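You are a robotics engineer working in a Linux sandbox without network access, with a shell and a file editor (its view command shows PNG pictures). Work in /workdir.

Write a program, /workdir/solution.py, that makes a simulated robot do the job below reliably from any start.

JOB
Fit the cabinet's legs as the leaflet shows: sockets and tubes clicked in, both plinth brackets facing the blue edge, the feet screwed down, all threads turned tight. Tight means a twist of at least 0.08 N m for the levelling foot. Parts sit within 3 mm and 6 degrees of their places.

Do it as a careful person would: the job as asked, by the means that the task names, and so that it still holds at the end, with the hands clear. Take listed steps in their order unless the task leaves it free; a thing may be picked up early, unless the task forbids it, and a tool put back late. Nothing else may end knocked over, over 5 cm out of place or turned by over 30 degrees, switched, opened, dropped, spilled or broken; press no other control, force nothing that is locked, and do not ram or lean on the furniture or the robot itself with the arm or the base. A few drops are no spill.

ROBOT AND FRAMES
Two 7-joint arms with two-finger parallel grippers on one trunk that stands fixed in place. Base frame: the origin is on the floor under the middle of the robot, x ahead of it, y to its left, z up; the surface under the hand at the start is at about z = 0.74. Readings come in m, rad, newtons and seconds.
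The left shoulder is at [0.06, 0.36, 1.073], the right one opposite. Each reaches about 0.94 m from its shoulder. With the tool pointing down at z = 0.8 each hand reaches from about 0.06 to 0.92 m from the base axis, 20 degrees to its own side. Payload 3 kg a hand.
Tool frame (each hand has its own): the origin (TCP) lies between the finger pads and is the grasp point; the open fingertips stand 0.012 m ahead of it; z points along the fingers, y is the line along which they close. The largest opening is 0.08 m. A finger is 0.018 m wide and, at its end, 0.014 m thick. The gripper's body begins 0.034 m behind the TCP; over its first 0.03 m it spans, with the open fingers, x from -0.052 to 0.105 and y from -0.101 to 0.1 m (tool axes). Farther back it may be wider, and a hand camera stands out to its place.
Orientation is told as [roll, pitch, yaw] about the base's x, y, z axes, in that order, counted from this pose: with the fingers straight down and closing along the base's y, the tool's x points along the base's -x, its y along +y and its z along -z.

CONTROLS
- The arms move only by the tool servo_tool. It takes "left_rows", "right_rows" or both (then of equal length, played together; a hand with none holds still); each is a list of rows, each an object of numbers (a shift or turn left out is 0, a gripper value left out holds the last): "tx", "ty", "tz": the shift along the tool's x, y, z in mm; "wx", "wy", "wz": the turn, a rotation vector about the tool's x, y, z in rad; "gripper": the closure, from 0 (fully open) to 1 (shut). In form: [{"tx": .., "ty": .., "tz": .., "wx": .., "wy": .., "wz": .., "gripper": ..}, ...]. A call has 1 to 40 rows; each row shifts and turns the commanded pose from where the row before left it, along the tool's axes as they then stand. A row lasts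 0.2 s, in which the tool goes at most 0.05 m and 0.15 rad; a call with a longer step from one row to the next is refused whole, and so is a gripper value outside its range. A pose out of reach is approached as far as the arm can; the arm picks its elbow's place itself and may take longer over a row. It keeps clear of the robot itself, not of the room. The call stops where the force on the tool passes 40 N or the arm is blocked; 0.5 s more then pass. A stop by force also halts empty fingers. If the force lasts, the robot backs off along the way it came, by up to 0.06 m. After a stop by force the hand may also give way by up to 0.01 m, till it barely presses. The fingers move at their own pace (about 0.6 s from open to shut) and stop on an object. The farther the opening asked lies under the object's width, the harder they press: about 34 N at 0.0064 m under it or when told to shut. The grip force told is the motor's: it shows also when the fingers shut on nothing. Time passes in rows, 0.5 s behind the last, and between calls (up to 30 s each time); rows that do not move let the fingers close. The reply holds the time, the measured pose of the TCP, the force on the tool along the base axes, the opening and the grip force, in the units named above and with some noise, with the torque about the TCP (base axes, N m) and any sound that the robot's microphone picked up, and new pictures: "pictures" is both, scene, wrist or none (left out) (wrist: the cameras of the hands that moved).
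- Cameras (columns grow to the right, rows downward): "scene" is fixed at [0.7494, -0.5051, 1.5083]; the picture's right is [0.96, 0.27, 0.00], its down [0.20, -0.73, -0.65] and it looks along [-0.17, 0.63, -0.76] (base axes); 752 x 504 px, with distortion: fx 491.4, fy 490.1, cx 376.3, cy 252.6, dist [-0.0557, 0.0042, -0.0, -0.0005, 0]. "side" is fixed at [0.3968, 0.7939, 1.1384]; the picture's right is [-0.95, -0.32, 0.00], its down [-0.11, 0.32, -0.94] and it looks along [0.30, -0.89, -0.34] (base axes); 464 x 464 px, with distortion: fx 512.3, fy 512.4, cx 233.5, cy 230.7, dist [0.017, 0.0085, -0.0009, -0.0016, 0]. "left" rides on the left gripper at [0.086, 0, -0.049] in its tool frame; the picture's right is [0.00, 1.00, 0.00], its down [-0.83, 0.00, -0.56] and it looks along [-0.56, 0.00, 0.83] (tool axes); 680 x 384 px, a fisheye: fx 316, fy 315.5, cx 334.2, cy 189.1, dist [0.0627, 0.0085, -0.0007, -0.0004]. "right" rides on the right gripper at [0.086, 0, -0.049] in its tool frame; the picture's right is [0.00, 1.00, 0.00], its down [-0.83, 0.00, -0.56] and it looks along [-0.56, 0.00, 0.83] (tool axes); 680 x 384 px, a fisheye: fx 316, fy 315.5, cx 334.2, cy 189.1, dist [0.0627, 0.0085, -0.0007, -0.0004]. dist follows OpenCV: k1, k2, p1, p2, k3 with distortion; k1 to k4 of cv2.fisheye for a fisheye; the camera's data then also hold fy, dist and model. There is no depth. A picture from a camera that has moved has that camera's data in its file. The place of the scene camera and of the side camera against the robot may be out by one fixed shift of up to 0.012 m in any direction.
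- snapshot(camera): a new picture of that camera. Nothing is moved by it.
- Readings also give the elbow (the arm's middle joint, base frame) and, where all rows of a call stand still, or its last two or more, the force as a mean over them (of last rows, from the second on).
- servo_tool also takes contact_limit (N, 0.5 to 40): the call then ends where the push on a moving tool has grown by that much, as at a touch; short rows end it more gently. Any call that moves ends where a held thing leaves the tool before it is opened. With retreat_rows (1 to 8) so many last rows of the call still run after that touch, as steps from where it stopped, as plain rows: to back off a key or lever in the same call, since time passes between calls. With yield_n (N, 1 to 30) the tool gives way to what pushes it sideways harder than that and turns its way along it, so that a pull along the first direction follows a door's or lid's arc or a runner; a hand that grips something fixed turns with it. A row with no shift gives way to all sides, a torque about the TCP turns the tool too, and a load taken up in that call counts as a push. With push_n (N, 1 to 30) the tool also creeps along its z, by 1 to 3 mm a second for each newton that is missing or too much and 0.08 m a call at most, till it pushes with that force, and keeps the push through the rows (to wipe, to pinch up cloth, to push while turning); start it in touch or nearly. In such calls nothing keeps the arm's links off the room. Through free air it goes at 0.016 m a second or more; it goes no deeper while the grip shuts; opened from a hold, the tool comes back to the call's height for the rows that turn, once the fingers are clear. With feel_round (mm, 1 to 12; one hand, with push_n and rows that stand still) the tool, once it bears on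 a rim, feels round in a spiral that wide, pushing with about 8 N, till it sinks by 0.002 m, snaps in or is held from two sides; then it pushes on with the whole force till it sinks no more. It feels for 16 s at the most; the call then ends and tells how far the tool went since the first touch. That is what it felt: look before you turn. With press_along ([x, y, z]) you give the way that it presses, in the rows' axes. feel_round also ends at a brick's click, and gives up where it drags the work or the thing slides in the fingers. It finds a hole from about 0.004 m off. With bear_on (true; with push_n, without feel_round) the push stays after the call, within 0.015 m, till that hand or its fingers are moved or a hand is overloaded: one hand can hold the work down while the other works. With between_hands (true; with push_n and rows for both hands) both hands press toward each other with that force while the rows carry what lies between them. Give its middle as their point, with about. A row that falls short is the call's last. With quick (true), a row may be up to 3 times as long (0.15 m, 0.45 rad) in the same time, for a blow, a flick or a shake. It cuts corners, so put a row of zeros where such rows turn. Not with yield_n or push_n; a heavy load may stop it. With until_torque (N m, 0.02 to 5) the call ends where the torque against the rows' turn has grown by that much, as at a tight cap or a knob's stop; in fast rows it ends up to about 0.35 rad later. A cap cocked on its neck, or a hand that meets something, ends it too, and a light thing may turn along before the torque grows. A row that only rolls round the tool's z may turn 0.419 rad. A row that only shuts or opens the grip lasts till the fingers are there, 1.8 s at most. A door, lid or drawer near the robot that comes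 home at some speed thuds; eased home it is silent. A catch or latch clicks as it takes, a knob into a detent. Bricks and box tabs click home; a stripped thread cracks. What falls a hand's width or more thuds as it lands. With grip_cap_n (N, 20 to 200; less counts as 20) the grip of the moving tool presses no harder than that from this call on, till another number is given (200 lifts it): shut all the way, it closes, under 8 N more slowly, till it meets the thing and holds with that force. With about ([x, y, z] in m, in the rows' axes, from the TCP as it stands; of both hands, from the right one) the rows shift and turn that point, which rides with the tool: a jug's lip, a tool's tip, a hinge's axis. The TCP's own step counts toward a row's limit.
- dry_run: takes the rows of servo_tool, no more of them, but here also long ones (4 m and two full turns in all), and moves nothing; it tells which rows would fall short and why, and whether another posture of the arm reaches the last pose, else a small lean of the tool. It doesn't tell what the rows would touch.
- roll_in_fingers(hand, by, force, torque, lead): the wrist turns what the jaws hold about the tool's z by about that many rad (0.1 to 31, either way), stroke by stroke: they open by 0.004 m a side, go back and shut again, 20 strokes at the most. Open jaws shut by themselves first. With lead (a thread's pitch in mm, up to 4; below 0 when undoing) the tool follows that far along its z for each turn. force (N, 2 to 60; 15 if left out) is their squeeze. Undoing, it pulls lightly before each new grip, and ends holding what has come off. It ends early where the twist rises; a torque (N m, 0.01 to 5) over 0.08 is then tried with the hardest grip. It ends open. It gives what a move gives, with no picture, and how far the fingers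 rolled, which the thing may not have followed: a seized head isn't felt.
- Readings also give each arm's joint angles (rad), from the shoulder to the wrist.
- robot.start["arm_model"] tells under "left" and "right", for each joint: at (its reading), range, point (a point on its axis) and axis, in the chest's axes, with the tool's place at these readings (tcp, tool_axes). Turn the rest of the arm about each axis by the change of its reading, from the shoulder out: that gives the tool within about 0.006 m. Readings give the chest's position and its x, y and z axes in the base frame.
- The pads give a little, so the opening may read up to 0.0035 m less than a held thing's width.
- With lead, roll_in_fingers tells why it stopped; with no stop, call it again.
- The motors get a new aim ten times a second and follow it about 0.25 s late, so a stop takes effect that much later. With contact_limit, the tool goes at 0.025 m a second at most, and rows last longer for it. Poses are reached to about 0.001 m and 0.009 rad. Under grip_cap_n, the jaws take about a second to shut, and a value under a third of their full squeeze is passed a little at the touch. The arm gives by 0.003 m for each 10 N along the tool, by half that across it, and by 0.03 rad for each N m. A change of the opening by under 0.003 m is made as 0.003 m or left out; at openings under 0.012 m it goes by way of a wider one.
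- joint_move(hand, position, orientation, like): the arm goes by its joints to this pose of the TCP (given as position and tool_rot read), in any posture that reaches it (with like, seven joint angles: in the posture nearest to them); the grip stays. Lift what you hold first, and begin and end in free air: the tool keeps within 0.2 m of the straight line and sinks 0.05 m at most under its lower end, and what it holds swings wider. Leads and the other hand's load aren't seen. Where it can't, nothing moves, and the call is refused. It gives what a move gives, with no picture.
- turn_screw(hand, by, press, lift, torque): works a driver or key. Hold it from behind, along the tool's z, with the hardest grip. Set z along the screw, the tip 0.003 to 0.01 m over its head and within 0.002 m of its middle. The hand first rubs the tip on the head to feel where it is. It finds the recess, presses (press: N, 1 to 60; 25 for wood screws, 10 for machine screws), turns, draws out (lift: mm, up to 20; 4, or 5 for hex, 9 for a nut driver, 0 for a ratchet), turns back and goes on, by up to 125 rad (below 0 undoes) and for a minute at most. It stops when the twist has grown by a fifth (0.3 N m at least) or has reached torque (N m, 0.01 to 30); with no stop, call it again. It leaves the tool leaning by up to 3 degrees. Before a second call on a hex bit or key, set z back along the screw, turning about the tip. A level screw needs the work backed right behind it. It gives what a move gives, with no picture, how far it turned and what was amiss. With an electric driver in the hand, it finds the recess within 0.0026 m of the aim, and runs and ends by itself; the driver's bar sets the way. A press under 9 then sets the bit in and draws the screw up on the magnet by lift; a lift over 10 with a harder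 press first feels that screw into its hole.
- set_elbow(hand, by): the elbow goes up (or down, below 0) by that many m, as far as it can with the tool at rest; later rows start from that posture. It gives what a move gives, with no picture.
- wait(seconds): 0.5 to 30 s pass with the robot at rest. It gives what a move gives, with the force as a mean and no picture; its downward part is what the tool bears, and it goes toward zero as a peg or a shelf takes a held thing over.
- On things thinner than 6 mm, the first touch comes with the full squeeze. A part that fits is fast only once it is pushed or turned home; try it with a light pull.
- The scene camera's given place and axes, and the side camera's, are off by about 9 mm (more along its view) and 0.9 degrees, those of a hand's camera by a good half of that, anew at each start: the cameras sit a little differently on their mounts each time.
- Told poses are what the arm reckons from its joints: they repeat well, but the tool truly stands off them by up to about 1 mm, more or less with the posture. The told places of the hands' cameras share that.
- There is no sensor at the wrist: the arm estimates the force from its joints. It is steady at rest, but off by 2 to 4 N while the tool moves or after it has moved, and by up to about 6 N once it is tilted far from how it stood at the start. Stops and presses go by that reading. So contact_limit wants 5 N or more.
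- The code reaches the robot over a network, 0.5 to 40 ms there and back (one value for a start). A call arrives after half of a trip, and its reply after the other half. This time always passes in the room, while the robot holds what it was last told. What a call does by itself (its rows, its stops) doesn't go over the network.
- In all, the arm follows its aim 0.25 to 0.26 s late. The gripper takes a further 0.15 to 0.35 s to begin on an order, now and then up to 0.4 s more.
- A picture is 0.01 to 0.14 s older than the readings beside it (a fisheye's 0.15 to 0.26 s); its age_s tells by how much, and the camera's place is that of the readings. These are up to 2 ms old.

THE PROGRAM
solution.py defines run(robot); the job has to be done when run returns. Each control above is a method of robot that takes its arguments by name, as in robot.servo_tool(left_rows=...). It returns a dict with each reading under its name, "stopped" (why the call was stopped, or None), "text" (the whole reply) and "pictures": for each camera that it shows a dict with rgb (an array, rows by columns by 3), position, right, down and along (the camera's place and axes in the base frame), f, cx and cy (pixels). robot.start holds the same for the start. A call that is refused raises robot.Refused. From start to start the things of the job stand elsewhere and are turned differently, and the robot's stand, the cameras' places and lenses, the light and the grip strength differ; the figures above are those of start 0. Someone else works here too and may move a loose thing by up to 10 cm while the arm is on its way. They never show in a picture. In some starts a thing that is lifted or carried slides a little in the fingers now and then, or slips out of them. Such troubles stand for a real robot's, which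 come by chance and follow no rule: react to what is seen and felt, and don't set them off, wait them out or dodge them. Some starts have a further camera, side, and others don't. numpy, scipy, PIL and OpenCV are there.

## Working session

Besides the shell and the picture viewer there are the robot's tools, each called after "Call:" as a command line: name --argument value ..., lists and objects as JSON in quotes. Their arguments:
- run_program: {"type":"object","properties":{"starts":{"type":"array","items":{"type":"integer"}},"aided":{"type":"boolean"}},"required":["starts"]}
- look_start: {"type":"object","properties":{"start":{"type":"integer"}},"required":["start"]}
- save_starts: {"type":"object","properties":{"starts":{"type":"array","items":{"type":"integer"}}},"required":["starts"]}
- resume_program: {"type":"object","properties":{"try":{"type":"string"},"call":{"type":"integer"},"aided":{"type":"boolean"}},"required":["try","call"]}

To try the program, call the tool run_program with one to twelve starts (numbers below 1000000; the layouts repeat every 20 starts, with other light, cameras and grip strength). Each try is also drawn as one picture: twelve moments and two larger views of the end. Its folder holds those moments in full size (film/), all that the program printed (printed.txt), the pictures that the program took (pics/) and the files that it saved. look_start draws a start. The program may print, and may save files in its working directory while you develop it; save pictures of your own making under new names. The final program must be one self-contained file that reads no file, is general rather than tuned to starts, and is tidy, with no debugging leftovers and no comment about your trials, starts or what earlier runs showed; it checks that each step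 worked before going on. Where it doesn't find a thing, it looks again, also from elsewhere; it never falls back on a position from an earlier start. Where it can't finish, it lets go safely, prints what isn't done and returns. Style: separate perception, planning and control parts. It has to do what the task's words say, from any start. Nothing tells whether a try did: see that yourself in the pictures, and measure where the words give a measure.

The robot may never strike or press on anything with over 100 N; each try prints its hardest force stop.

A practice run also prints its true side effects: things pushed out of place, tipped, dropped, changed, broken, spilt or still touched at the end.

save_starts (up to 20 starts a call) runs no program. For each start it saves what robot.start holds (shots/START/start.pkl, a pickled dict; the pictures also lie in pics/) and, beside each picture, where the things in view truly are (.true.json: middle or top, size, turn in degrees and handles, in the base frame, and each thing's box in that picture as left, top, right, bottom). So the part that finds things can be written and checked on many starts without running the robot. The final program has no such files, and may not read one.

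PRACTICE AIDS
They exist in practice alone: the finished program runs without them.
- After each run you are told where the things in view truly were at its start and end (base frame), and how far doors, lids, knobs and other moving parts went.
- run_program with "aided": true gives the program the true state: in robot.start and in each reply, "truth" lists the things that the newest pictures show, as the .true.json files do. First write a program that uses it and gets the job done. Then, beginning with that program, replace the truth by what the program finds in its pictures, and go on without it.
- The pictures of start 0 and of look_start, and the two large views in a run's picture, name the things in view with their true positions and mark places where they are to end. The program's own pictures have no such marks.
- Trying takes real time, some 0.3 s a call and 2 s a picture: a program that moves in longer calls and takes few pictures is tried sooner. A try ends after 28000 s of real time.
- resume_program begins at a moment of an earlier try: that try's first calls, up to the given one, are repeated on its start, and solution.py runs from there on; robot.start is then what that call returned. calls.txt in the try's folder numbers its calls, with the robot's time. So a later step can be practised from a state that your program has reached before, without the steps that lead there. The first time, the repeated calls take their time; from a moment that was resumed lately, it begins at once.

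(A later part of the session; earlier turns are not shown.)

```bash
cd /workdir && cat src/4_planning.py
```

```text
# ======================================================================================
# Planning: what stands where, how to grip it, where to take it and by which way
# ======================================================================================

MOST_LEAN = np.radians(62)   # of the hand from straight down
MOST_SKEW = np.radians(47)   # the same while it leads a part into a leg
MOST_REGRIPS = 4
MOST_PLANS = 12              # of one kind to put to the robot
MARGINS = (0.012, 0.004)     # room for the hand: wished for, and the least
WAY_MARGIN = 0.018           # room for the hand and its load on their way
MOST_BOW = 0.35              # of a load's way, against its length
ELBOW_ROOM = 0.14            # within which one part may hinder the grip on another
LEG_ROOM = 0.055             # round a leg's axis, in which a loose part is in the way
BACK_OFF = 0.06              # from where a grip is approached, and a part is held over its place


@dataclass(eq=False)
class Leg:
    name: str
    base: np.ndarray         # middle of its hole at the panel's top
    needs: list              # the shapes that it gets, in order
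    fitted: list = field(default_factory=list)
    threaded: bool = False   # whether its foot is known to have taken the thread

    @property
    def due(self):
        """The shape that it needs next, if any."""
        return next(iter(self.needs[len(self.fitted):]), None)

    def hindered_by(self, part):
        return np.hypot(*(part.points - self.base)[:, :2].T).min() < LEG_ROOM


class Scene:
    """What is known of the panel, the parts and the things round them."""

    def __init__(self, panel):
        self.panel = panel
        self.legs = [Leg(f"leg {i + 1}", panel(hole), [s for s in KIT if s is not BRACKET or hole[0] > 0])
                     for i, hole in enumerate(HOLES)]
        self.loose = []
        self.furniture = []
        self.furnish()

    def furnish(self):
        """Model what carries the kit from where its parts stand, and keep off the leaflet behind it."""
        def block(half, top, pose, name="wood"):
            return Part(Shape(name, (Box((-half[0], half[0]), (-half[1], half[1]), (top - 0.12, top)),)), pose)

        def under(points, border, top):
            low, high = (f(self.panel.local(np.array(points))[:, :2], axis=0) for f in (np.min, np.max))
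            return block((high - low) / 2 + border, top, self.panel @ Pose(np.r_[(low + high) / 2, 0]))

        standing = {shape: [p.pose.p for p in self.loose if p.shape is shape and p.upright] for shape in KIT}
        slope = turn(-1.15 * Y)
        behind = self.panel.p + 0.185 * X - 2 * PANEL_THICKNESS * Z + slope @ (0.2 * X)
        kit = sum(standing.values(), list(self.panel(1.35 * HOLES)))
        self.furniture = [under(kit, 0.04, -PANEL_THICKNESS),
                          block((0.6, 0.9), 0, Pose(np.r_[self.panel.p[:2] + (0.36, 0), TABLE_TOP])),
                          block((0.2, 0.34), 0, Pose(behind, slope), "leaflet"),
                          block(PANEL_HALF, 0, self.panel, "panel"),
                          *(block(half, -0.004, self.panel) for half in CLEATS_HALF),
                          *(under(standing[shape], 0.032, top) for shape, top in STAND_TOPS.items() if standing[shape]),
                          *(Part(PEG, Pose(point)) for point in standing[TUBE])]

    @property
    def board(self):
        return self.furniture[0]

    def place(self, shape, leg, height=None):
        """The pose of a shape on a leg's axis: as fitted, or at this height over the panel."""
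        return Pose(leg.base + (shape.seat if height is None else height) * Z, self.panel.R)

    def stack(self, leg):
        return [Part(shape, self.place(shape, leg)) for shape in leg.fitted]

    def parts(self, without=None):
        fitted = [part for leg in self.legs for part in self.stack(leg)]
        return [part for part in self.loose + fitted if not part.same(without)]

    def obstacles(self, without=None):
        return self.parts(without) + self.furniture

    def missing(self):
        there = [part.shape for part in self.parts()]
        return {shape: count - there.count(shape) for shape, count in KIT.items()}

    def entered(self, shape, leg):
        """The loose part of this shape that already stands in its place on the leg, if any."""
        for part in self.loose:
            if (part.shape is shape and part.pose.tilt < 0.2 and apart(part.pose.p, leg.base) < 0.005
                    and part.pose.p[2] < leg.base[2] + shape.mouth - 0.0015):
                return part
        return None

    def perches(self, place):
        """How a bracket may have fallen onto a leg near a place: down to the collar, or askew on the tube's rim."""
        spins = turn(angles(30)[:, None] * Z)
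        poses = [Pose(BRACKET.seat * Z, spin) for spin in spins]
        poses += [Pose((BRACKET.mouth - 0.006) * Z, turn(0.3 * spin[:, 0])) for spin in spins[::2]]
        return [Part(BRACKET, self.place(BRACKET, leg, 0.0) @ pose) for leg, pose in product(self.legs, poses)
                if leg.due is BRACKET and apart(leg.base, place) < 0.15]

    def free(self, shape):
        taken = [self.entered(shape, leg) for leg in self.legs if shape in leg.needs and shape not in leg.fitted]
        return [part for part in self.loose if part.shape is shape and part not in taken]


# ---- room for the hand ----

def lean(tool):
    return np.pi - tool.tilt


def backed(tool, by):
    return tool.shifted(-by * tool.axis)


def wrist(tool, shoulder):
    """About where the arm's wrist joint is when the tool stands so."""
    inward = (shoulder - tool.p) * (1, 1, 0)
    return tool.p - 0.207 * tool.axis + 0.088 * unit(inward - (inward @ tool.axis) * tool.axis)


@lru_cache(maxsize=None)
def hand_points(gap_mm):
    """Points on the hand, and a factor on their distances: the fingers may pass closer."""
    tips = np.vstack([box.skin(0.007) for box in fingers(gap_mm / 1000)])
    palm = np.vstack([box.skin(0.016) for box in PALM])
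    return np.vstack([tips, palm]), np.r_[np.full(len(tips), 3.0), np.ones(len(palm))]


@lru_cache(maxsize=256)
def bounds(shape, pose, margin):
    corners = pose(shape.corners)
    return corners.min(0) - margin, corners.max(0) + margin


def hand_clears(tool, gap, obstacles, margin, load=None):
    """Whether the hand, and a load given in its frame, keep this far from the obstacles."""
    points, factors = hand_points(round(gap * 1000))
    if load is not None:
        points, factors = np.vstack([points, load.points]), np.r_[factors, np.ones(len(load.shape.skin))]
    points = tool(points)
    for obstacle in obstacles:
        low, high = bounds(obstacle.shape, obstacle.pose, margin)
        near = np.flatnonzero(points[:, 2] < high[2])
        near = near[((points[near] > low) & (points[near] < high)).all(1)]
        if len(near) and (obstacle.distance(points[near]) * factors[near]).min() <= margin:
            return False
    return True


def clears(arm, tool, gap, obstacles, margin, load=None):
    """The same for hand, load and wrist."""
    joint = wrist(tool, arm.shoulder)
    tall = (o for o in obstacles if bounds(o.shape, o.pose, margin)[1][2] > joint[2] - WRIST_RADIUS)
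    return (hand_clears(tool, gap, obstacles, margin, load)
            and all(obstacle.distance(joint) > WRIST_RADIUS + margin for obstacle in tall))


def accessible(arm, tool, gap, obstacles, margin):
    """Whether the arm can come to this pose, and leave it, along the fingers or from above."""
    ways = ((0, 0), (1, 0), (0.33, 0), (0.67, 0), (0, 0.5), (1, 0.5))
    poses = (backed(tool, back * BACK_OFF).shifted(up * BACK_OFF * Z) for back, up in ways)
    return (all(clears(arm, pose, gap, obstacles, margin) for pose in poses)
            and arm.may_reach(tool) and arm.may_reach(backed(tool, BACK_OFF)))


def levels(start, goal):
    return np.arange(min(start.p[2], goal.p[2]), TABLE_TOP + 0.5, 0.015)


def route(arm, goal, gap, obstacles):
    """Stretches of poses that lead the empty hand up, across no higher than need be, and down to the goal."""
    for level in levels(arm.pose, goal):
        across = arm.between(*(pose.at_height(max(level, pose.p[2])) for pose in (arm.pose, goal)))
        if all(clears(arm, pose, gap, obstacles, WAY_MARGIN) for pose in across):
            return [across[:1], across, [goal]]
    raise Setback("no free way for the hand")


def bowed(arm, start, end, panel):
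    """Poses from start to end that swerve toward the middle line of the board, where the arm reaches that."""
    most = MOST_BOW * apart(start.p, end.p)
    bow = np.clip(-panel.local((start.p + end.p) / 2)[0], -most, most) * panel.R[:, 0]
    straight = arm.between(start, end, 0.033)
    bent = [pose.shifted(np.sin(s) * bow) for pose, s in zip(straight, np.linspace(0, np.pi, len(straight)))]
    return bent if all(map(arm.may_reach, bent)) else straight


def carrying_route(scene, arm, goal, gap, load):
    """The same as a route for a load: it keeps off the table's edge, stays low and rises in steps over things."""
    stretches, start, obstacles = [], arm.pose, scene.obstacles()
    for level in levels(start, goal):
        across = bowed(arm, start.at_height(max(level, start.p[2])), goal.at_height(level), scene.panel)
        free = list(takewhile(lambda pose: clears(arm, pose, gap, obstacles, WAY_MARGIN, load), across))
        if len(free) == len(across):
            return stretches + [free[:1], free, [goal]]
        if len(free) > 2:
            stretches, start = stretches + [free[:1], free], free[-1]
    raise Setback("no free way for the part")


# ---- grips ----

@dataclass(frozen=True, eq=False)
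class Grasp:
    """A way for the hand to sit on a kind of part."""
    hold: Pose       # of the tool, in the part's frame
    least: float     # opening once the part has turned square to the pads
    width: float     # opening at the first touch
    cost: float

    @property
    def opening(self):
        return min(WIDEST, self.width + 0.014)


@dataclass(eq=False)
class Grip:
    """A grasp by one arm on one part."""
    arm: "Arm"
    grasp: Grasp
    part: Part
    guise: Pose      # the part's pose as this grip counts it
    hold: Pose       # the grasp's at first, then as it is found to be
    cost: float

    @property
    def tool(self):
        return self.guise @ self.hold

    def fits(self, obstacles, margin):
        return accessible(self.arm, self.tool, self.grasp.opening, obstacles, margin)


@dataclass
class Plan:
    grip: Grip
    goal: Pose = None    # of the part
    stops: tuple = ()    # poses that the tool has to reach after the grip
    enters: bool = False  # whether the goal is in a leg

    @property
    def arm(self):
        return self.grip.arm

    @property
    def poses(self):
        return [backed(self.grip.tool, BACK_OFF), self.grip.tool, *self.stops]


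@lru_cache(maxsize=None)
def grasps(shape):
    """The grasps in which only the pads touch a shape."""
    found, part = [], Part(shape, Pose(0 * Z))
    for spot in shape.holds:
        for roll, skew, twist in np.radians(list(product(spot.rolls, spot.skews, spot.twists))):
            axes = turn(roll * Z) @ turn(skew * Y) @ DOWN @ turn(twist * Z)
            aslant = abs(wrap(4 * twist)) / 4
            width = (spot.width + FINGER_WIDTH * np.sin(aslant)) / np.cos(aslant)
            grasp = Grasp(Pose(np.array(spot.point) - spot.depth * axes[:, 2], axes), spot.width, width,
                          spot.cost + skew ** 2 + 0.5 * (abs(skew) > 0.01) + aslant)
            if all(hand_clears(grasp.hold, gap, [part], 0.001) for gap in (width + 0.003, grasp.opening)):
                found.append(grasp)
    return found


def guises(part, step):
    """The poses that a part may as well be said to have, spun about its axis in steps of so many degrees."""
    if not part.shape.round:
        return [part.pose]
    ends = [part.pose] + [part.pose @ Pose(part.shape.length * Z, turn(np.pi * X))] * part.shape.ends_alike
    return [Pose(end.p, R) for end in ends
            for R in turn(heading(end.axis) * Z) @ turn(end.tilt * Y) @ turn(angles(step)[:, None] * Z)]


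def grips(part, ways, step=15):
    """The grips on a part that these ways (arm, grasp) give, with a cost for being askew, awkward or tried."""
    found, poses = [], guises(part, step)
    ups = np.array([pose.R[2] for pose in poses])
    for arm, grasp in ways:
        slopes = ups @ grasp.hold.R
        for k in np.flatnonzero((-slopes[:, 2] >= np.cos(MOST_LEAN)) & (np.abs(slopes[:, 1]) < 0.55)):
            tool = poses[k] @ grasp.hold
            tries = sum(tool.near(pose, 0.008, 0.45) for pose in part.tried)
            if tries < 3 and arm.may_reach(tool):
                cost = grasp.cost + lean(tool) ** 2 + 2 * abs(slopes[k, 1]) + arm.strain(tool) + 1.5 * tries
                found.append(Grip(arm, grasp, part, poses[k], grasp.hold, cost))
    return found


def cheapest(options):
    return sorted(options, key=lambda option: option.cost)


def working_plans(scene, arms, part):
    """Grips along the axis of a part that stands on a leg."""
    ways = [(arm, grasp) for arm in arms for grasp in grasps(part.shape) if lean(grasp.hold) < 0.01]
    options, obstacles = grips(part, ways), scene.obstacles(part)
    for grip in options:
        arm = grip.arm
        grip.cost += apart(arm.pose.p, part.pose.p) + 0.2 * abs(arm.yaw(grip.tool) - arm.yaw(arm.pose))
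    return (Plan(grip) for margin, grip in product(MARGINS, cheapest(options)) if grip.fits(obstacles, margin))


# ---- taking a part to its leg ----

def entries(scene, arm, grasp, part, leg, margin):
    """The poses in which an arm with this grasp can lead a part into the leg, each with the tool's stops."""
    shape, own = part.shape, scene.stack(leg)
    others = [other for other in scene.obstacles(part) if apart(other.pose.p, leg.base) > 1e-6]
    height, fitted = shape.mouth - shape.entry - 0.003, part.at(scene.place(shape, leg)).points
    if any(other.distance(fitted).min() < 0.002 for other in scene.loose if other is not part):
        return
    for angle in angles(15) if shape.round else [0.0]:
        goal = scene.place(shape, leg, height) @ Pose(0 * Z, turn(angle * Z))
        tool = goal @ grasp.hold
        over = tool.shifted((shape.mouth + BACK_OFF - height) * Z)
        deepest = tool.shifted(-min(0.02, height - shape.seat) * Z)
        if (lean(tool) <= MOST_SKEW and arm.may_reach(over) and hand_clears(tool, grasp.width, own, 0.002)
                and accessible(arm, deepest, grasp.opening, others, margin)):
            yield goal, (over, deepest)


def fitting_plans(scene, arms, parts, leg):
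    """Grips on some parts that also suit leading them into the leg, the best first."""
    options = [grip for part in parts
               for grip in grips(part, product(arms, (g for g in grasps(part.shape) if lean(g.hold) <= MOST_SKEW)))]
    for grip in options:
        grip.cost += 0.5 * apart(grip.part.pose.p, leg.base)
    ways_in = lru_cache(maxsize=None)(lambda *how: list(entries(scene, *how)))
    for margin, grip in product(MARGINS, cheapest(options)):
        arm, part = grip.arm, grip.part
        ends = ways_in(arm, grip.grasp, part, leg, margin)
        if ends and grip.fits(scene.obstacles(part), margin):
            goal, stops = min(ends, key=lambda end: arm.strain(end[1][1])
                              + 0.05 * abs(arm.yaw(end[1][1]) - arm.yaw(grip.tool)))
            yield Plan(grip, goal, stops, enters=True)


def lowest_release(scene, grip, axes, leg):
    """How low over the panel a held part gets before the hand meets the leg."""
    shape = grip.part.shape
    heights = np.arange(shape.mouth - shape.entry, shape.seat, -0.001)
    free = [hand_clears(Pose(leg.base + height * Z, axes) @ grip.hold, grip.grasp.width, scene.stack(leg), 0.002)
            for height in heights]
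    return heights[max(0, (free + [False]).index(False) - 1)]


def next_leg(scene, arms, shape, legs):
    """The leg to go on with: one whose part is already in, else the one with the least choice."""
    def choice(leg):
        able = [arm for arm in arms if arm.may_reach(arm.facing(leg.base + 0.1 * Z))]
        return sum(arm.may_reach(arm.facing(part.middle)) for arm in able for part in scene.free(shape))

    return min(legs, key=lambda leg: (scene.entered(shape, leg) is None, choice(leg), leg.base[1]))


# ---- setting a part down to take it anew ----

def flat_spots(scene, obstacles):
    """Points on the board that have a level, empty top all round them."""
    eye = scene.panel.p + 1000 * Z
    disc = np.array([v for v in product(*[np.arange(-0.048, 0.05, 0.008)] * 2, [0]) if np.linalg.norm(v) < 0.05])
    grid = np.array(list(product(np.arange(-0.08, 0.11, 0.03), np.arange(-0.28, 0.29, 0.04), [0])))
    spots = []
    for point in scene.panel(grid[np.argsort(np.linalg.norm(grid, axis=1))]):
        tops = eye[2] - np.min([obstacle.cast(eye, unit(point + disc - eye)) for obstacle in obstacles], axis=0)
        if np.ptp(tops) < 0.002 and tops[0] > TABLE_TOP + 0.01 and all(apart(point, s) > 0.05 for s in spots):
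            spots.append(np.r_[point[:2], tops.mean()])
    return spots


def resting_places(scene, part, rests, away_from):
    """Places to set a part down: each is the part at rest, then as it may also be let go."""
    shape, places = part.shape, []
    spots = [spot for spot in flat_spots(scene, scene.obstacles(part))
             if all(apart(spot, other.middle) > ELBOW_ROOM for other in away_from)]
    for spot, rest, yaw in product(spots, rests, turn(angles(30)[:, None] * Z)):
        poses = [Pose(spot, yaw @ axes) @ Pose(-shape.length / 2 * Z) for axes in rest]
        levels = [spot[2] + 0.008 * (not pose.near(poses[0], 1, 0.55)) for pose in poses]  # steep ones need room
        place = [part.at(pose.shifted((z - pose(shape.skin)[:, 2].min()) * Z)) for pose, z in zip(poses, levels)]
        if (not any(leg.hindered_by(place[0]) for leg in scene.legs)
                and all(other.distance(place[0].points).min() > 0.015 for other in scene.parts(part))):
            places.append(place)
    return places


def setting_down_plans(scene, arms, part, leg, away_from=()):
    """Moves after which a part can be taken for the leg, at once or after as few more as may be.

    The search goes backward from the grasps that suit the leg: to the places where those can
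    be taken, to the grasps that can leave a part there, and so on. Failing that, the part is
    only brought into the open as it lies.
    """
    obstacles, margin = scene.obstacles(part), 1.5 * min(MARGINS)
    ways = list(product(arms, grasps(part.shape)))
    starts = {}
    for least, grip in product(MARGINS, cheapest(grips(part, ways))):
        if (grip.arm, grip.grasp) not in starts and grip.fits(obstacles, least):
            starts[grip.arm, grip.grasp] = grip
    useful = [way for way in ways if starts and any(entries(scene, *way, part, leg, margin))]
    if not useful:
        return

    def releases(place, by):
        return (end for end in cheapest(grip for pose in place for grip in grips(pose, by, 90))
                if end.fits(obstacles, margin))

    def plans(place):
        for end in islice(releases(place, starts), 1):
            yield Plan(starts[end.arm, end.grasp], end.guise, (end.tool.shifted(0.04 * Z), end.tool))

    places = {place[0]: place for place in resting_places(scene, part, part.shape.rests, away_from)}
    for _ in range(MOST_REGRIPS):
        reached = []
        for grip in cheapest(grip for pose in places for grip in grips(pose, useful, 90)):
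            if grip.part in places and grip.fits(obstacles, margin):
                reached.append(places.pop(grip.part))
                yield from plans(reached[-1])
        ways, useful = [way for way in ways if way not in useful], []
        for place in reached:
            ends = releases(place, [way for way in ways if way not in useful])
            useful.extend(dict.fromkeys((end.arm, end.grasp) for end in ends))
    for place in resting_places(scene, part, [[part.pose.R]], [part, *away_from]):
        yield from plans(place)


def clearing_plans(scene, arms, part, leg):
    """Moves that set aside a loose neighbour, first the one that bars the most grips on a part."""
    neighbours = [other for shape in KIT for other in scene.free(shape)
                  if other is not part and apart(other.middle, part.middle) < ELBOW_ROOM]
    fixed = [thing for thing in scene.obstacles(part) if thing not in neighbours]
    options = [grip for grip in grips(part, product(arms, grasps(part.shape))) if grip.fits(fixed, min(MARGINS))]
    barred = {other: sum(not grip.fits([other], min(MARGINS)) for grip in options) for other in neighbours}
    for other in sorted(filter(barred.get, neighbours), key=barred.get, reverse=True):
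        yield from islice(setting_down_plans(scene, arms, other, leg, [part]), MOST_PLANS)


# ---- pushing with a fingertip ----

LEVER = 0.018    # from the middle of a bracket's plate to where it is pushed


@dataclass
class Push:
    arm: "Arm"
    gap: float
    track: list      # the tool's poses: off the part, nearly at it, and at the end
    along: np.ndarray
    cost: float

    @property
    def poses(self):
        return [backed(self.track[0], BACK_OFF), *self.track]


def pushes(scene, arms, part, spots, along, margins):
    """Ways to take a fingertip's leading corner through three spots, the best first."""
    options, obstacles = [], scene.obstacles(part)
    for gap, leaning, toward, roll in product((0.0, WIDEST), np.radians((15, 30, 45, 55)), angles(15), angles(30)):
        axes = turn(toward * Z) @ turn(leaning * Y) @ turn(roll * Z) @ DOWN
        corners = np.array(list(product((-0.009, 0.009), (-gap / 2 - 0.014, gap / 2 + 0.014), (0.012,)))) @ axes.T
        track = [Pose(spot - corners[np.argmax(corners @ along)], axes) for spot in spots]
        cost = 0.5 * leaning ** 2 + abs(axes[:, 1] @ along) + 0.5 * (gap > 0)
        options += [Push(arm, gap, track, along, cost + arm.strain(track[-1]))
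                    for arm in arms if arm.may_reach(track[-1])]
    for margin, push in product(margins, cheapest(options)):
        arm, gap, (first, near, last) = push.arm, push.gap, push.track
        way = arm.between(last.shifted(0.002 * along), near, 0.015)
        if (all(clears(arm, pose, gap, obstacles, margin) for pose in way) and hand_clears(near, gap, [part], 0.001)
                and accessible(arm, first, gap, obstacles + [part], margin)):
            yield push


def turning_pushes(scene, arms, part, by):
    """Pushes that turn a bracket on its leg by an angle, going round with one end of its plate."""
    goal, beyond = (part.at(part.pose.turned(turn(angle * Z), part.pose.p)) for angle in (by, by + 0.15 * np.sign(by)))
    end, along = BRACKET.solids[-1].high * (1, 0, 0.6) + np.sign(by) * LEVER * Y, -goal.pose.R[:, 0]
    spots = [part.pose(end * (1, 0.5, 1) + 0.014 * X), part.pose(end * (1, 0.8, 1) + 0.003 * X), goal.pose(end)]
    return (push for push in pushes(scene, arms, part, spots, along, MARGINS)
            if hand_clears(push.track[-1].shifted(-0.002 * along), push.gap, [goal, beyond], 0.001))


def freeing_pushes(scene, arms, part):
    """Pushes that slide a part which no grip gets at toward more room, without taking it near the board's edge."""
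    def room(shift):
        return min(ELBOW_ROOM, *(apart(other.middle, part.middle + shift) for other in scene.parts(part)))

    def slides(shift):
        inside = scene.board.distance(np.r_[(part.middle + shift)[:2], TABLE_TOP - 0.04]) < -0.03
        return inside and all(thing.distance(part.points + share * shift).min() > -0.003
                              for thing, share in product(scene.obstacles(part), (0.25, 0.5, 0.75, 1)))

    shifts = [length * turn(angle * Z)[:, 0] for length in (0.06, 0.03) for angle in angles(20)]
    shifts = [shift for shift in shifts if room(shift) > room(0) + 0.01 and slides(shift)]
    for shift, rise in product(sorted(shifts, key=room, reverse=True)[:6], (0.002, 0.010)):
        along = unit(shift)
        behind = part.middle + rise * Z - 0.1 * along
        touch = behind + min(part.cast(behind, along[None])[0], 0.1) * along
        spots = [touch - 0.012 * along, touch - 0.005 * along, touch + shift]
        yield from islice(pushes(scene, arms, part, spots, along, MARGINS[-1:]), 3)


def bringing_plans(scene, arms, shape, leg):
    """Moves toward getting a part into the leg. Fallen parts come first, as they may lie in the way."""
    for upright in (False, True):
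        parts = [part for part in scene.free(shape) if part.upright == upright]
        yield from islice(fitting_plans(scene, arms, parts, leg), MOST_PLANS)
        for part in parts:
            yield from islice(setting_down_plans(scene, arms, part, leg), MOST_PLANS)
    for part in [part for other in KIT if other is not shape for part in scene.free(other) if leg.hindered_by(part)]:
        yield from islice(setting_down_plans(scene, arms, part, leg), MOST_PLANS)
    for part in scene.free(shape):
        yield from clearing_plans(scene, arms, part, leg)
        yield from freeing_pushes(scene, arms, part)
```

```bash
cd /workdir && cat src/6_job.py
```

```text
# ======================================================================================
# The job
# ======================================================================================

PATIENCE = 20                                                     # moves for one part on one leg
ROUND_VIEWS = ((0.0, 0.1), (0.0, 0.8), (1.2, 0.6), (-1.2, 0.6))   # (turn, slant) of the line of sight
CLOSE_VIEWS = ((0.0, 0.05), (0.0, 0.6), (1.4, 0.5), (-1.4, 0.5), (0.0, -0.3), (0.7, 0.35), (-0.7, 0.35),
               (2.2, 0.4), (-2.2, 0.4), (0.7, 0.7), (-0.7, 0.7))
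BRACKET_VIEWS = ((0.0, 0.6), (0.7, 0.6), (-0.7, 0.6))
SWEEP_SHIFTS = ((0, 0, 0), (-0.06, 0.11, 0), (0.07, -0.11, 0))    # each search of the table looks from elsewhere
SURE = 0.45                                                       # share of an outline that confirms a part
SQUARE = np.radians(3.5)                                          # how far a bracket may be turned


class Job:
    def __init__(self, robot):
        self.arms = [Arm(robot, "left"), Arm(robot, "right")]
        self.scene = None
        self.working = self.arms[0]
        self.upset = False     # whether a setback has still to be recovered from
        self.vain_sweeps = 0   # searches of the whole table since all parts were last accounted for
        self.clicks_due = 0
        self.doubts = []

    # ---- getting about ----

    def obstacles(self):
        return self.scene.obstacles() if self.scene else []

    def park(self, arm):
        rest = Pose(arm.shoulder + (0.38, 0.12 * np.sign(arm.shoulder[1]), 0.0), DOWN)
        if np.linalg.norm(arm.pose.p - rest.p) < 0.02:
            return
        self.working = arm
        try:
            arm.travel(route(arm, rest, WIDEST, self.obstacles()), gap=WIDEST)
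            if not arm.twisted:
                return
        except Setback:
            if arm.pose.p[2] < rest.p[2] - 0.07:
                raise
        arm.unwind(rest)

    def make_way(self, arm):
        for other in self.arms:
            if other is not arm or (arm.twisted and not arm.holding):
                self.park(other)
        self.working = arm

    def choose(self, plans, purpose):
        """The first of the plans whose poses the robot says that it reaches."""
        for plan in islice(plans, 4 * MOST_PLANS):
            self.make_way(plan.arm)
            if plan.arm.reaches(plan.poses):
                return plan
        raise Impasse(f"no way to {purpose}")

    def move(self, arm, goal, gap=WIDEST, look=True):
        """Take the empty hand to a pose, with the other arm out of the way."""
        self.make_way(arm)
        return arm.travel(route(arm, goal, max(gap, arm.gap), self.obstacles()), gap=gap, look=look)

    # ---- looking ----

    def nearest_arm(self, point):
        return min(self.arms, key=lambda arm: apart(arm.shoulder, point) - 0.1 * (arm is self.working))

    def look_round(self, point, sights=ROUND_VIEWS, distance=0.32, arm=None):
        """Views of a point from those of the given directions that an arm can take."""
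        arm = arm or self.nearest_arm(point)
        self.make_way(arm)
        views = []
        for sight in sights:
            for tool in (arm.sighting(point, *sight, distance + more) for more in (0, 0.05)):
                if arm.may_reach(tool) and clears(arm, tool, WIDEST, self.obstacles(), 0.025) and arm.reaches([tool]):
                    views.append(self.move(arm, tool))
                    break
        return views

    def look_closely(self, point):
        """Close views of a point, from directions in which nothing known hides it."""
        arm = self.nearest_arm(point)

        def open_to_view(sight):
            tool = arm.sighting(point, *sight, 0.25)
            line = np.linspace(point, tool(arm.camera.p), 30)[3:]
            return arm.may_reach(tool) and all(part.distance(line).min() > 0.004 for part in self.scene.parts())

        return self.look_round(point, sorted(list(filter(open_to_view, CLOSE_VIEWS))[:5]), 0.21, arm)

    def locate_panel(self):
        for arm in self.arms:
            panel = find_panel(arm.first_view)
            if panel:
                return panel
        for x, y, arm in product((0.62, 0.45, 0.75), (0.05, 0.25, 0.45), self.arms):
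            point = np.array([x, y * np.sign(arm.shoulder[1]), TABLE_TOP])
            for view in self.look_round(point, ((0.0, 0.4),), 0.42, arm):
                panel = find_panel(view)
                if panel:
                    return panel
        raise Impasse("the panel was not found")

    def survey(self):
        """Find the panel, calibrate both hand cameras on its holes, and find the parts."""
        panel, views, sides = self.locate_panel(), [], []
        for arm in self.arms:
            side = np.sign(arm.shoulder[1]) * Y
            own = self.look_round(panel.p + 0.05 * side, ROUND_VIEWS + ((0.0, 0.45),), 0.36, arm)
            own += self.look_round(panel.p + 0.25 * side, ROUND_VIEWS, 0.34, arm)
            arm.correction, seen = calibrate(own, panel)
            if self.scene is None:
                panel, self.scene = seen, Scene(seen)
            arm.set_offset(panel.p - seen.p)
            for view in own:
                view.shift(arm.offset)
            views += own
            sides.append(panel.p + 0.25 * side)
        self.scene.loose = self.search(views, sides, fallen=False)
        self.scene.furnish()
        if any(self.scene.missing().values()):
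            self.take_stock(panel.p)
            self.scene.furnish()

    def search(self, views, places, hunches=(), **how):
        scene = self.scene
        return find_parts(views, scene.parts(), scene.furniture, scene.missing(), places, hunches=hunches, **how)

    def take_stock(self, place):
        """Look round a place, then farther afield, until all loose parts are accounted for."""
        scene, views = self.scene, []
        farther = [scene.panel.p + shift + (x, y, 0) for shift in SWEEP_SHIFTS[self.vain_sweeps:][:1]
                   for x, y in product((0, 0.15, -0.15), (0, -0.25, 0.25, -0.45, 0.45))]
        stations = [np.r_[place[:2], scene.panel.p[2]]]
        stations += sorted((s for s in farther if apart(s, place) > 0.1), key=lambda s: apart(s, place))
        for station in stations:
            views = views[-8:] + self.look_round(station)
            self.recheck(views, station)
            for guess in self.search(views, [station], scene.perches(station), fallen=True, least=0.3):
                if any(scene.missing().values()):
                    close = self.look_closely(guess.middle)
                    close += views[-4:] * (len(close) < 4)
                    scene.loose += self.search(close, [guess.middle], [guess], fallen=True, within=0.09)
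            if not any(scene.missing().values()):
                self.vain_sweeps = 0
                return
        self.vain_sweeps += 1

    def recheck(self, views, station):
        """Forget the loose parts near a station that are no longer where they were."""
        for part in [p for p in self.scene.loose if apart(p.middle, station) < 0.2]:
            showing = [view for view in views if view.shows(view.project(part.middle), 25)]
            if len(showing) >= 2:
                spread = [0.003] * 3 + [0.05 * (not part.upright)] * 2 + [0.05]
                part.pose, support = refine(part, showing, self.scene.obstacles(part), spread)
                if support < SURE:
                    self.scene.loose.remove(part)

    def sight_part(self, part, view):
        """Correct a loose part's pose from a close view; its height only if it does not fit otherwise."""
        fallen = not part.upright
        for rise in (0.0005 * fallen, 0.002):
            spread = (0.004, 0.004, rise, 0.02 * fallen, 0.02 * fallen, 0.1)
            pose, support = refine(part, [view], self.scene.obstacles(part), spread, windows=(10, 5, 3, 2))
            if support > SURE:
                part.pose = pose
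                return
        if len(part.tried) > 2 and part in self.scene.loose:
            self.scene.loose.remove(part)
        raise Setback(f"the {part.shape.name} is not where it was")

    def sight_leg(self, leg, view, held):
        """Correct a leg's place if a close view shows its hole or what stands in it."""
        stack = [part for part in self.scene.stack(leg) if part.shape.round]
        mark = stack[-1] if stack else Part(HOLE, Pose(leg.base))
        pose, support = refine(mark, [view], self.scene.parts(mark) + [held], (0.004, 0.004, 0, 0, 0, 0),
                               windows=(10, 5, 3, 2))
        if support > SURE:
            leg.base = leg.base + pose.p - mark.pose.p

    def sight_hold(self, grip, view):
        """Correct the hold if the view shows that the part has slid in the fingers."""
        tool = view.tool
        held = grip.part.at(tool @ grip.hold.inverse())
        pose, support = find_in_hand(held, view, self.obstacles())
        slid = np.linalg.norm(pose(held.shape.skin) - held.points, axis=1).max()
        if support > SURE and (slid > 0.002 or not held.shape.round):
            grip.hold = pose.inverse() @ tool
        return grip.part.at(tool @ grip.hold.inverse())

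    def sight_entered(self, part, leg, views):
        """Find how a part stands on its leg; gives its height over its seat."""
        seat = self.scene.place(part.shape, leg).p
        pose, support = find_on_leg(part, seat, views, self.scene.obstacles(part))
        if support < SURE:
            raise Setback(f"the {part.shape.name} is not seen on {leg.name}")
        part.pose = pose
        return pose.p[2] - seat[2]

    # ---- handling ----

    def approach(self, grip):
        """Bring the open fingers round the part, after a last close look at it."""
        arm, part = grip.arm, grip.part
        part.pose = grip.guise
        part.tried.append(grip.tool)
        self.sight_part(part, self.move(arm, backed(grip.tool, BACK_OFF), grip.grasp.opening))
        grip.guise = part.pose
        arm.settle_at(backed(grip.tool, BACK_OFF - 0.015))
        if not arm.creep(grip.tool):
            raise Setback(f"the fingers met something on their way to the {part.shape.name}")

    def pick(self, grip):
        self.approach(grip)
        grip.arm.close_on(grip.grasp)
        grip.hold = grip.part.pose.inverse() @ grip.arm.pose
        self.scene.loose.remove(grip.part)

    def carry(self, grip, goal):
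        """Take the held part to a pose and give the view from there."""
        arm, load = grip.arm, grip.part.at(grip.hold.inverse())
        view = arm.travel(carrying_route(self.scene, arm, goal @ grip.hold, grip.grasp.width, load), look=True)
        arm.check_hold(grip.grasp)
        return view

    def let_go(self, grip, look):
        arm = grip.arm
        grip.part.pose = arm.pose @ grip.hold.inverse()
        arm.set_gap(grip.grasp.opening)
        return arm.go(backed(arm.pose, BACK_OFF), 0.02, look=look)

    def set_down(self, grip, goal):
        self.sight_hold(grip, self.carry(grip, goal.shifted(0.04 * Z)))
        arm, end = grip.arm, goal @ grip.hold
        arm.settle_at(end.shifted(0.025 * Z))
        arm.creep(end.shifted(-0.003 * Z), 6)
        if arm.pose.p[2] > end.p[2] + 0.006 and goal.tilt < 0.01:
            arm.feel_in()
        self.let_go(grip, look=False)
        self.take_stock(goal.p)

    def lead_in(self, grip, axes, leg):
        """Lead the held part into its place on the leg, far enough for it to stay there."""
        arm, shape = grip.arm, grip.part.shape
        for _ in range(4):
            view = self.carry(grip, Pose(leg.base + (shape.mouth + BACK_OFF) * Z, axes))
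            held = self.sight_hold(grip, view)
            if shape.round:
                axes = swing(held.pose.axis, Z) @ held.pose.R
            self.sight_leg(leg, view, held)
            over = Pose(leg.base + (shape.mouth + 0.004) * Z, axes) @ grip.hold
            arm.settle_at(over)
            if shape.round or not arm.creep(over.shifted(-(shape.entry + 0.007) * Z), 5, 0.0015):
                arm.feel_in()
            if (arm.pose @ grip.hold.inverse()).p[2] < leg.base[2] + shape.mouth - shape.entry:
                if not shape.round:
                    self.run_down(grip, axes, leg)
                self.scene.loose.append(grip.part)
                self.sight_entered(grip.part, leg, [self.let_go(grip, look=True)])
                return
            arm.go(arm.pose.shifted(0.02 * Z), 0.005)
        raise Setback(f"the {shape.name} did not go in")

    def run_down(self, grip, axes, leg):
        """Take the held bracket down the tube as far as the hand gets, and turn it to face the right way."""
        arm = grip.arm
        low = leg.base[2] + lowest_release(self.scene, grip, axes, leg)
        arm.creep(arm.pose.shifted((low - (arm.pose @ grip.hold.inverse()).p[2]) * Z))
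        held = self.sight_hold(grip, arm.go(arm.pose, look=True))
        error = wrap(heading(held.pose.R[:, 0]) - heading(axes[:, 0]))
        if abs(error) > np.radians(1):
            arm.creep(arm.pose.turned(turn(-error * Z), held.pose.p), 12)

    def bring(self, shape, leg):
        """Put a part into the leg, or where that can't be done at once, make one easier to take."""
        scene = self.scene
        try:
            plan = self.choose(bringing_plans(scene, self.arms, shape, leg), f"take a {shape.name}")
        except Impasse:
            scene.loose = [part for part in scene.loose if part not in scene.free(shape)]
            raise
        if isinstance(plan, Push):
            self.nudge(plan, 0.0)
            self.take_stock(plan.track[-1].p)
        else:
            self.transfer(plan, leg)

    def transfer(self, plan, leg):
        """Pick a part up and take it to the plan's goal; failing that, put it back."""
        grip = plan.grip
        self.pick(grip)
        try:
            if plan.enters:
                self.lead_in(grip, plan.goal.R, leg)
            else:
                self.set_down(grip, plan.goal)
        except Setback as setback:
            if not grip.arm.holding:
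                raise
            print(f"The {grip.part.shape.name} goes back: {setback}")
            self.set_down(grip, grip.guise)

    # ---- making fast ----

    @property
    def clicks_owed(self):
        return self.clicks_due - sum(arm.clicks for arm in self.arms)

    def click_in(self, part, leg):
        """Press on the part's rim with the fingertips until it sits and no click is owed."""
        shape, rim = part.shape, part.shape.solids[-1]
        grip = self.choose(working_plans(self.scene, self.arms, part), f"press the {shape.name}").grip
        arm, gap = grip.arm, rim.radius + rim.bore - 0.011
        home = Pose(self.scene.place(shape, leg).p + (shape.length + 0.012) * Z, grip.tool.R)
        proud = part.pose.p[2] - leg.base[2] - shape.seat
        self.move(arm, home.shifted((proud + 0.02) * Z), gap, look=False)
        for force in (30, 40, 30, 40):
            arm.settle_at(home.shifted((proud + 0.004) * Z))
            if arm.push(force) - home.p[2] < 0.004 and self.clicks_owed <= 0:
                return
        view = arm.go(home.shifted((proud + 0.05) * Z), 0.015, gap=grip.grasp.opening, look=True)
        if self.sight_entered(part, leg, [view]) > 0.003:
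            raise Impasse(f"the {shape.name} does not go home")

    def square(self, part, leg):
        """See that the bracket lies on the collar with its plate to the blue edge; else nudge it there."""
        def measure():
            height = self.sight_entered(part, leg, self.look_round(part.middle, BRACKET_VIEWS, 0.25))
            return height, wrap(heading(self.scene.panel.R[:, 0]) - heading(part.pose.R[:, 0]))

        depths = {-1: 0.0, 1: 0.0}  # how far past the planned end the push goes, for each way round
        proud, error = measure()
        for _ in range(8):
            if abs(error) < SQUARE and proud < 0.003:
                return
            side = 1 if error > 0 else -1
            by = side * (min(abs(error), 0.44) if abs(error) >= SQUARE else 0.2)
            plan = self.choose(turning_pushes(self.scene, self.arms, part, by), "turn the bracket")
            finished, expected = self.nudge(plan, depths[side]), error - by
            proud, error = measure()
            depths[side] += finished * np.clip(side * wrap(error - expected) * LEVER, -0.004, 0.004)
        raise Impasse("the bracket does not lie square")

    def nudge(self, plan, depth):
        """Push a part with a fingertip, so much past the planned end; tells whether the push went all the way."""
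        arm, (outside, first, near, last) = plan.arm, plan.poses
        self.move(arm, outside, plan.gap, look=False)
        if not arm.creep(first):
            raise Setback("the fingers met something on their way to a push")
        arm.settle_at(near, 0.005)
        finished = arm.creep(last.shifted(depth * plan.along), 10, 0.002)
        arm.travel([[arm.pose.shifted(-0.008 * plan.along)], [outside]], 0.01)
        return finished

    def screw_down(self, part, leg):
        """Turn the foot until the thread is tight, and try the twist once more."""
        grip = self.choose(working_plans(self.scene, self.arms, part), "turn the foot").grip
        arm, proud = grip.arm, part.pose.p[2] - leg.base[2] - FOOT.seat
        self.approach(grip)
        if not leg.threaded and proud < THREAD_LENGTH / 2:
            # It has slid past the start of the thread: set it on anew.
            arm.close_on(grip.grasp)
            arm.creep(arm.pose.shifted((THREAD_LENGTH + 0.004 - proud) * Z))
            arm.feel_in()
        leg.threaded = True
        turns = 2 * np.pi * THREAD_LENGTH * 1000 / THREAD_PITCH_MM
        tight = (any(arm.screw(angle, 0.15) for angle in (turns + 12, turns, turns))
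                 and any(arm.screw(1, 0.3) for _ in range(2)))
        arm.set_gap(WIDEST)
        proud = self.sight_entered(part, leg, [arm.go(backed(arm.pose, BACK_OFF), 0.02, look=True)])
        if not tight or abs(proud) > 0.003:
            leg.threaded = tight
            raise Impasse("the foot is not down and tight")

    # ---- the steps ----

    def release(self, arm):
        """Open the fingers, with what they hold set down first, and draw them back."""
        if arm.holding:
            arm.creep(arm.pose.at_height(TABLE_TOP + 0.015), 6)
        arm.set_gap(min(WIDEST, max(arm.gap, 0.03) + 0.015))
        arm.creep(backed(arm.pose, 0.04), 15)

    def persist(self, what, step):
        """Repeat a step, taking stock after each setback, until it tells that it is done or patience runs out."""
        patience = PATIENCE
        while patience > 0:
            patience -= 1
            try:
                if self.upset:
                    place = self.working.pose.p
                    self.release(self.working)
                    self.take_stock(place)
                    self.upset = False
                if step():
                    return True
            except Setback as setback:
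                print(f"{what}: {setback}")
                self.upset = True
                patience -= 6 * isinstance(setback, Impasse)
        return False

    def advance(self, shape, leg):
        """The next move for one part on one leg; tells whether that part is done."""
        part = self.scene.entered(shape, leg)
        if part is None:
            self.bring(shape, leg)
            return False
        {SOCKET: self.click_in, TUBE: self.click_in, BRACKET: self.square, FOOT: self.screw_down}[shape](part, leg)
        self.scene.loose.remove(part)
        leg.fitted.append(shape)
        return True

    def secure(self):
        """Press the legs together again, the nearest first, while a click is owed."""
        for leg in sorted(self.scene.legs, key=lambda leg: apart(leg.base, self.working.pose.p)):
            stack = [part for part in self.scene.stack(leg) if part.shape.round]
            if stack and self.clicks_owed > 0:
                self.click_in(stack[-1], leg)
        return True

    def fit(self, shape, leg):
        what = f"{shape.name} on {leg.name}"
        self.clicks_due += (shape in (SOCKET, TUBE)) - self.clicks_owed
        if self.persist(what, lambda: self.advance(shape, leg)):
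            self.persist(what, self.secure)
            if self.clicks_owed > 0:
                self.doubts.append(f"a click at the {what}")

    def inspect(self, leg):
        """See once more to a leg's bracket, which turns freely, and to what may have popped out meanwhile."""
        self.square(Part(BRACKET, self.scene.place(BRACKET, leg)), leg)
        return self.secure()

    def assemble(self):
        self.survey()
        for shape, _ in product(KIT, range(2)):
            legs = [leg for leg in self.scene.legs if leg.due is shape]
            while legs:
                leg = next_leg(self.scene, self.arms, shape, legs)
                legs.remove(leg)
                self.fit(shape, leg)
        self.clicks_due -= self.clicks_owed
        for leg in self.scene.legs:
            if BRACKET in leg.fitted and not self.persist(f"bracket on {leg.name}", lambda: self.inspect(leg)):
                self.doubts.append(f"squaring the bracket on {leg.name}")

    def leave(self):
        """Put down what is still held, take both hands clear and say what is left undone."""
        for arm in sorted(self.arms, key=lambda arm: arm is not self.working):
            try:
                if self.upset and arm is self.working:
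                    self.release(arm)
                self.park(arm)
            except Setback as setback:
                print(f"The {arm.side} hand could not be taken clear: {setback}")
        undone = ["all of it"] if self.scene is None else self.doubts + [
            f"{shape.name} on {leg.name}" for leg in self.scene.legs for shape in leg.needs[len(leg.fitted):]]
        print("Not done: " + ", ".join(undone) if undone else "All four legs are fitted.")


def run(robot):
    job = Job(robot)
    try:
        job.assemble()
    except Setback as setback:
        print(f"Stopped: {setback}")
    finally:
        job.leave()
```

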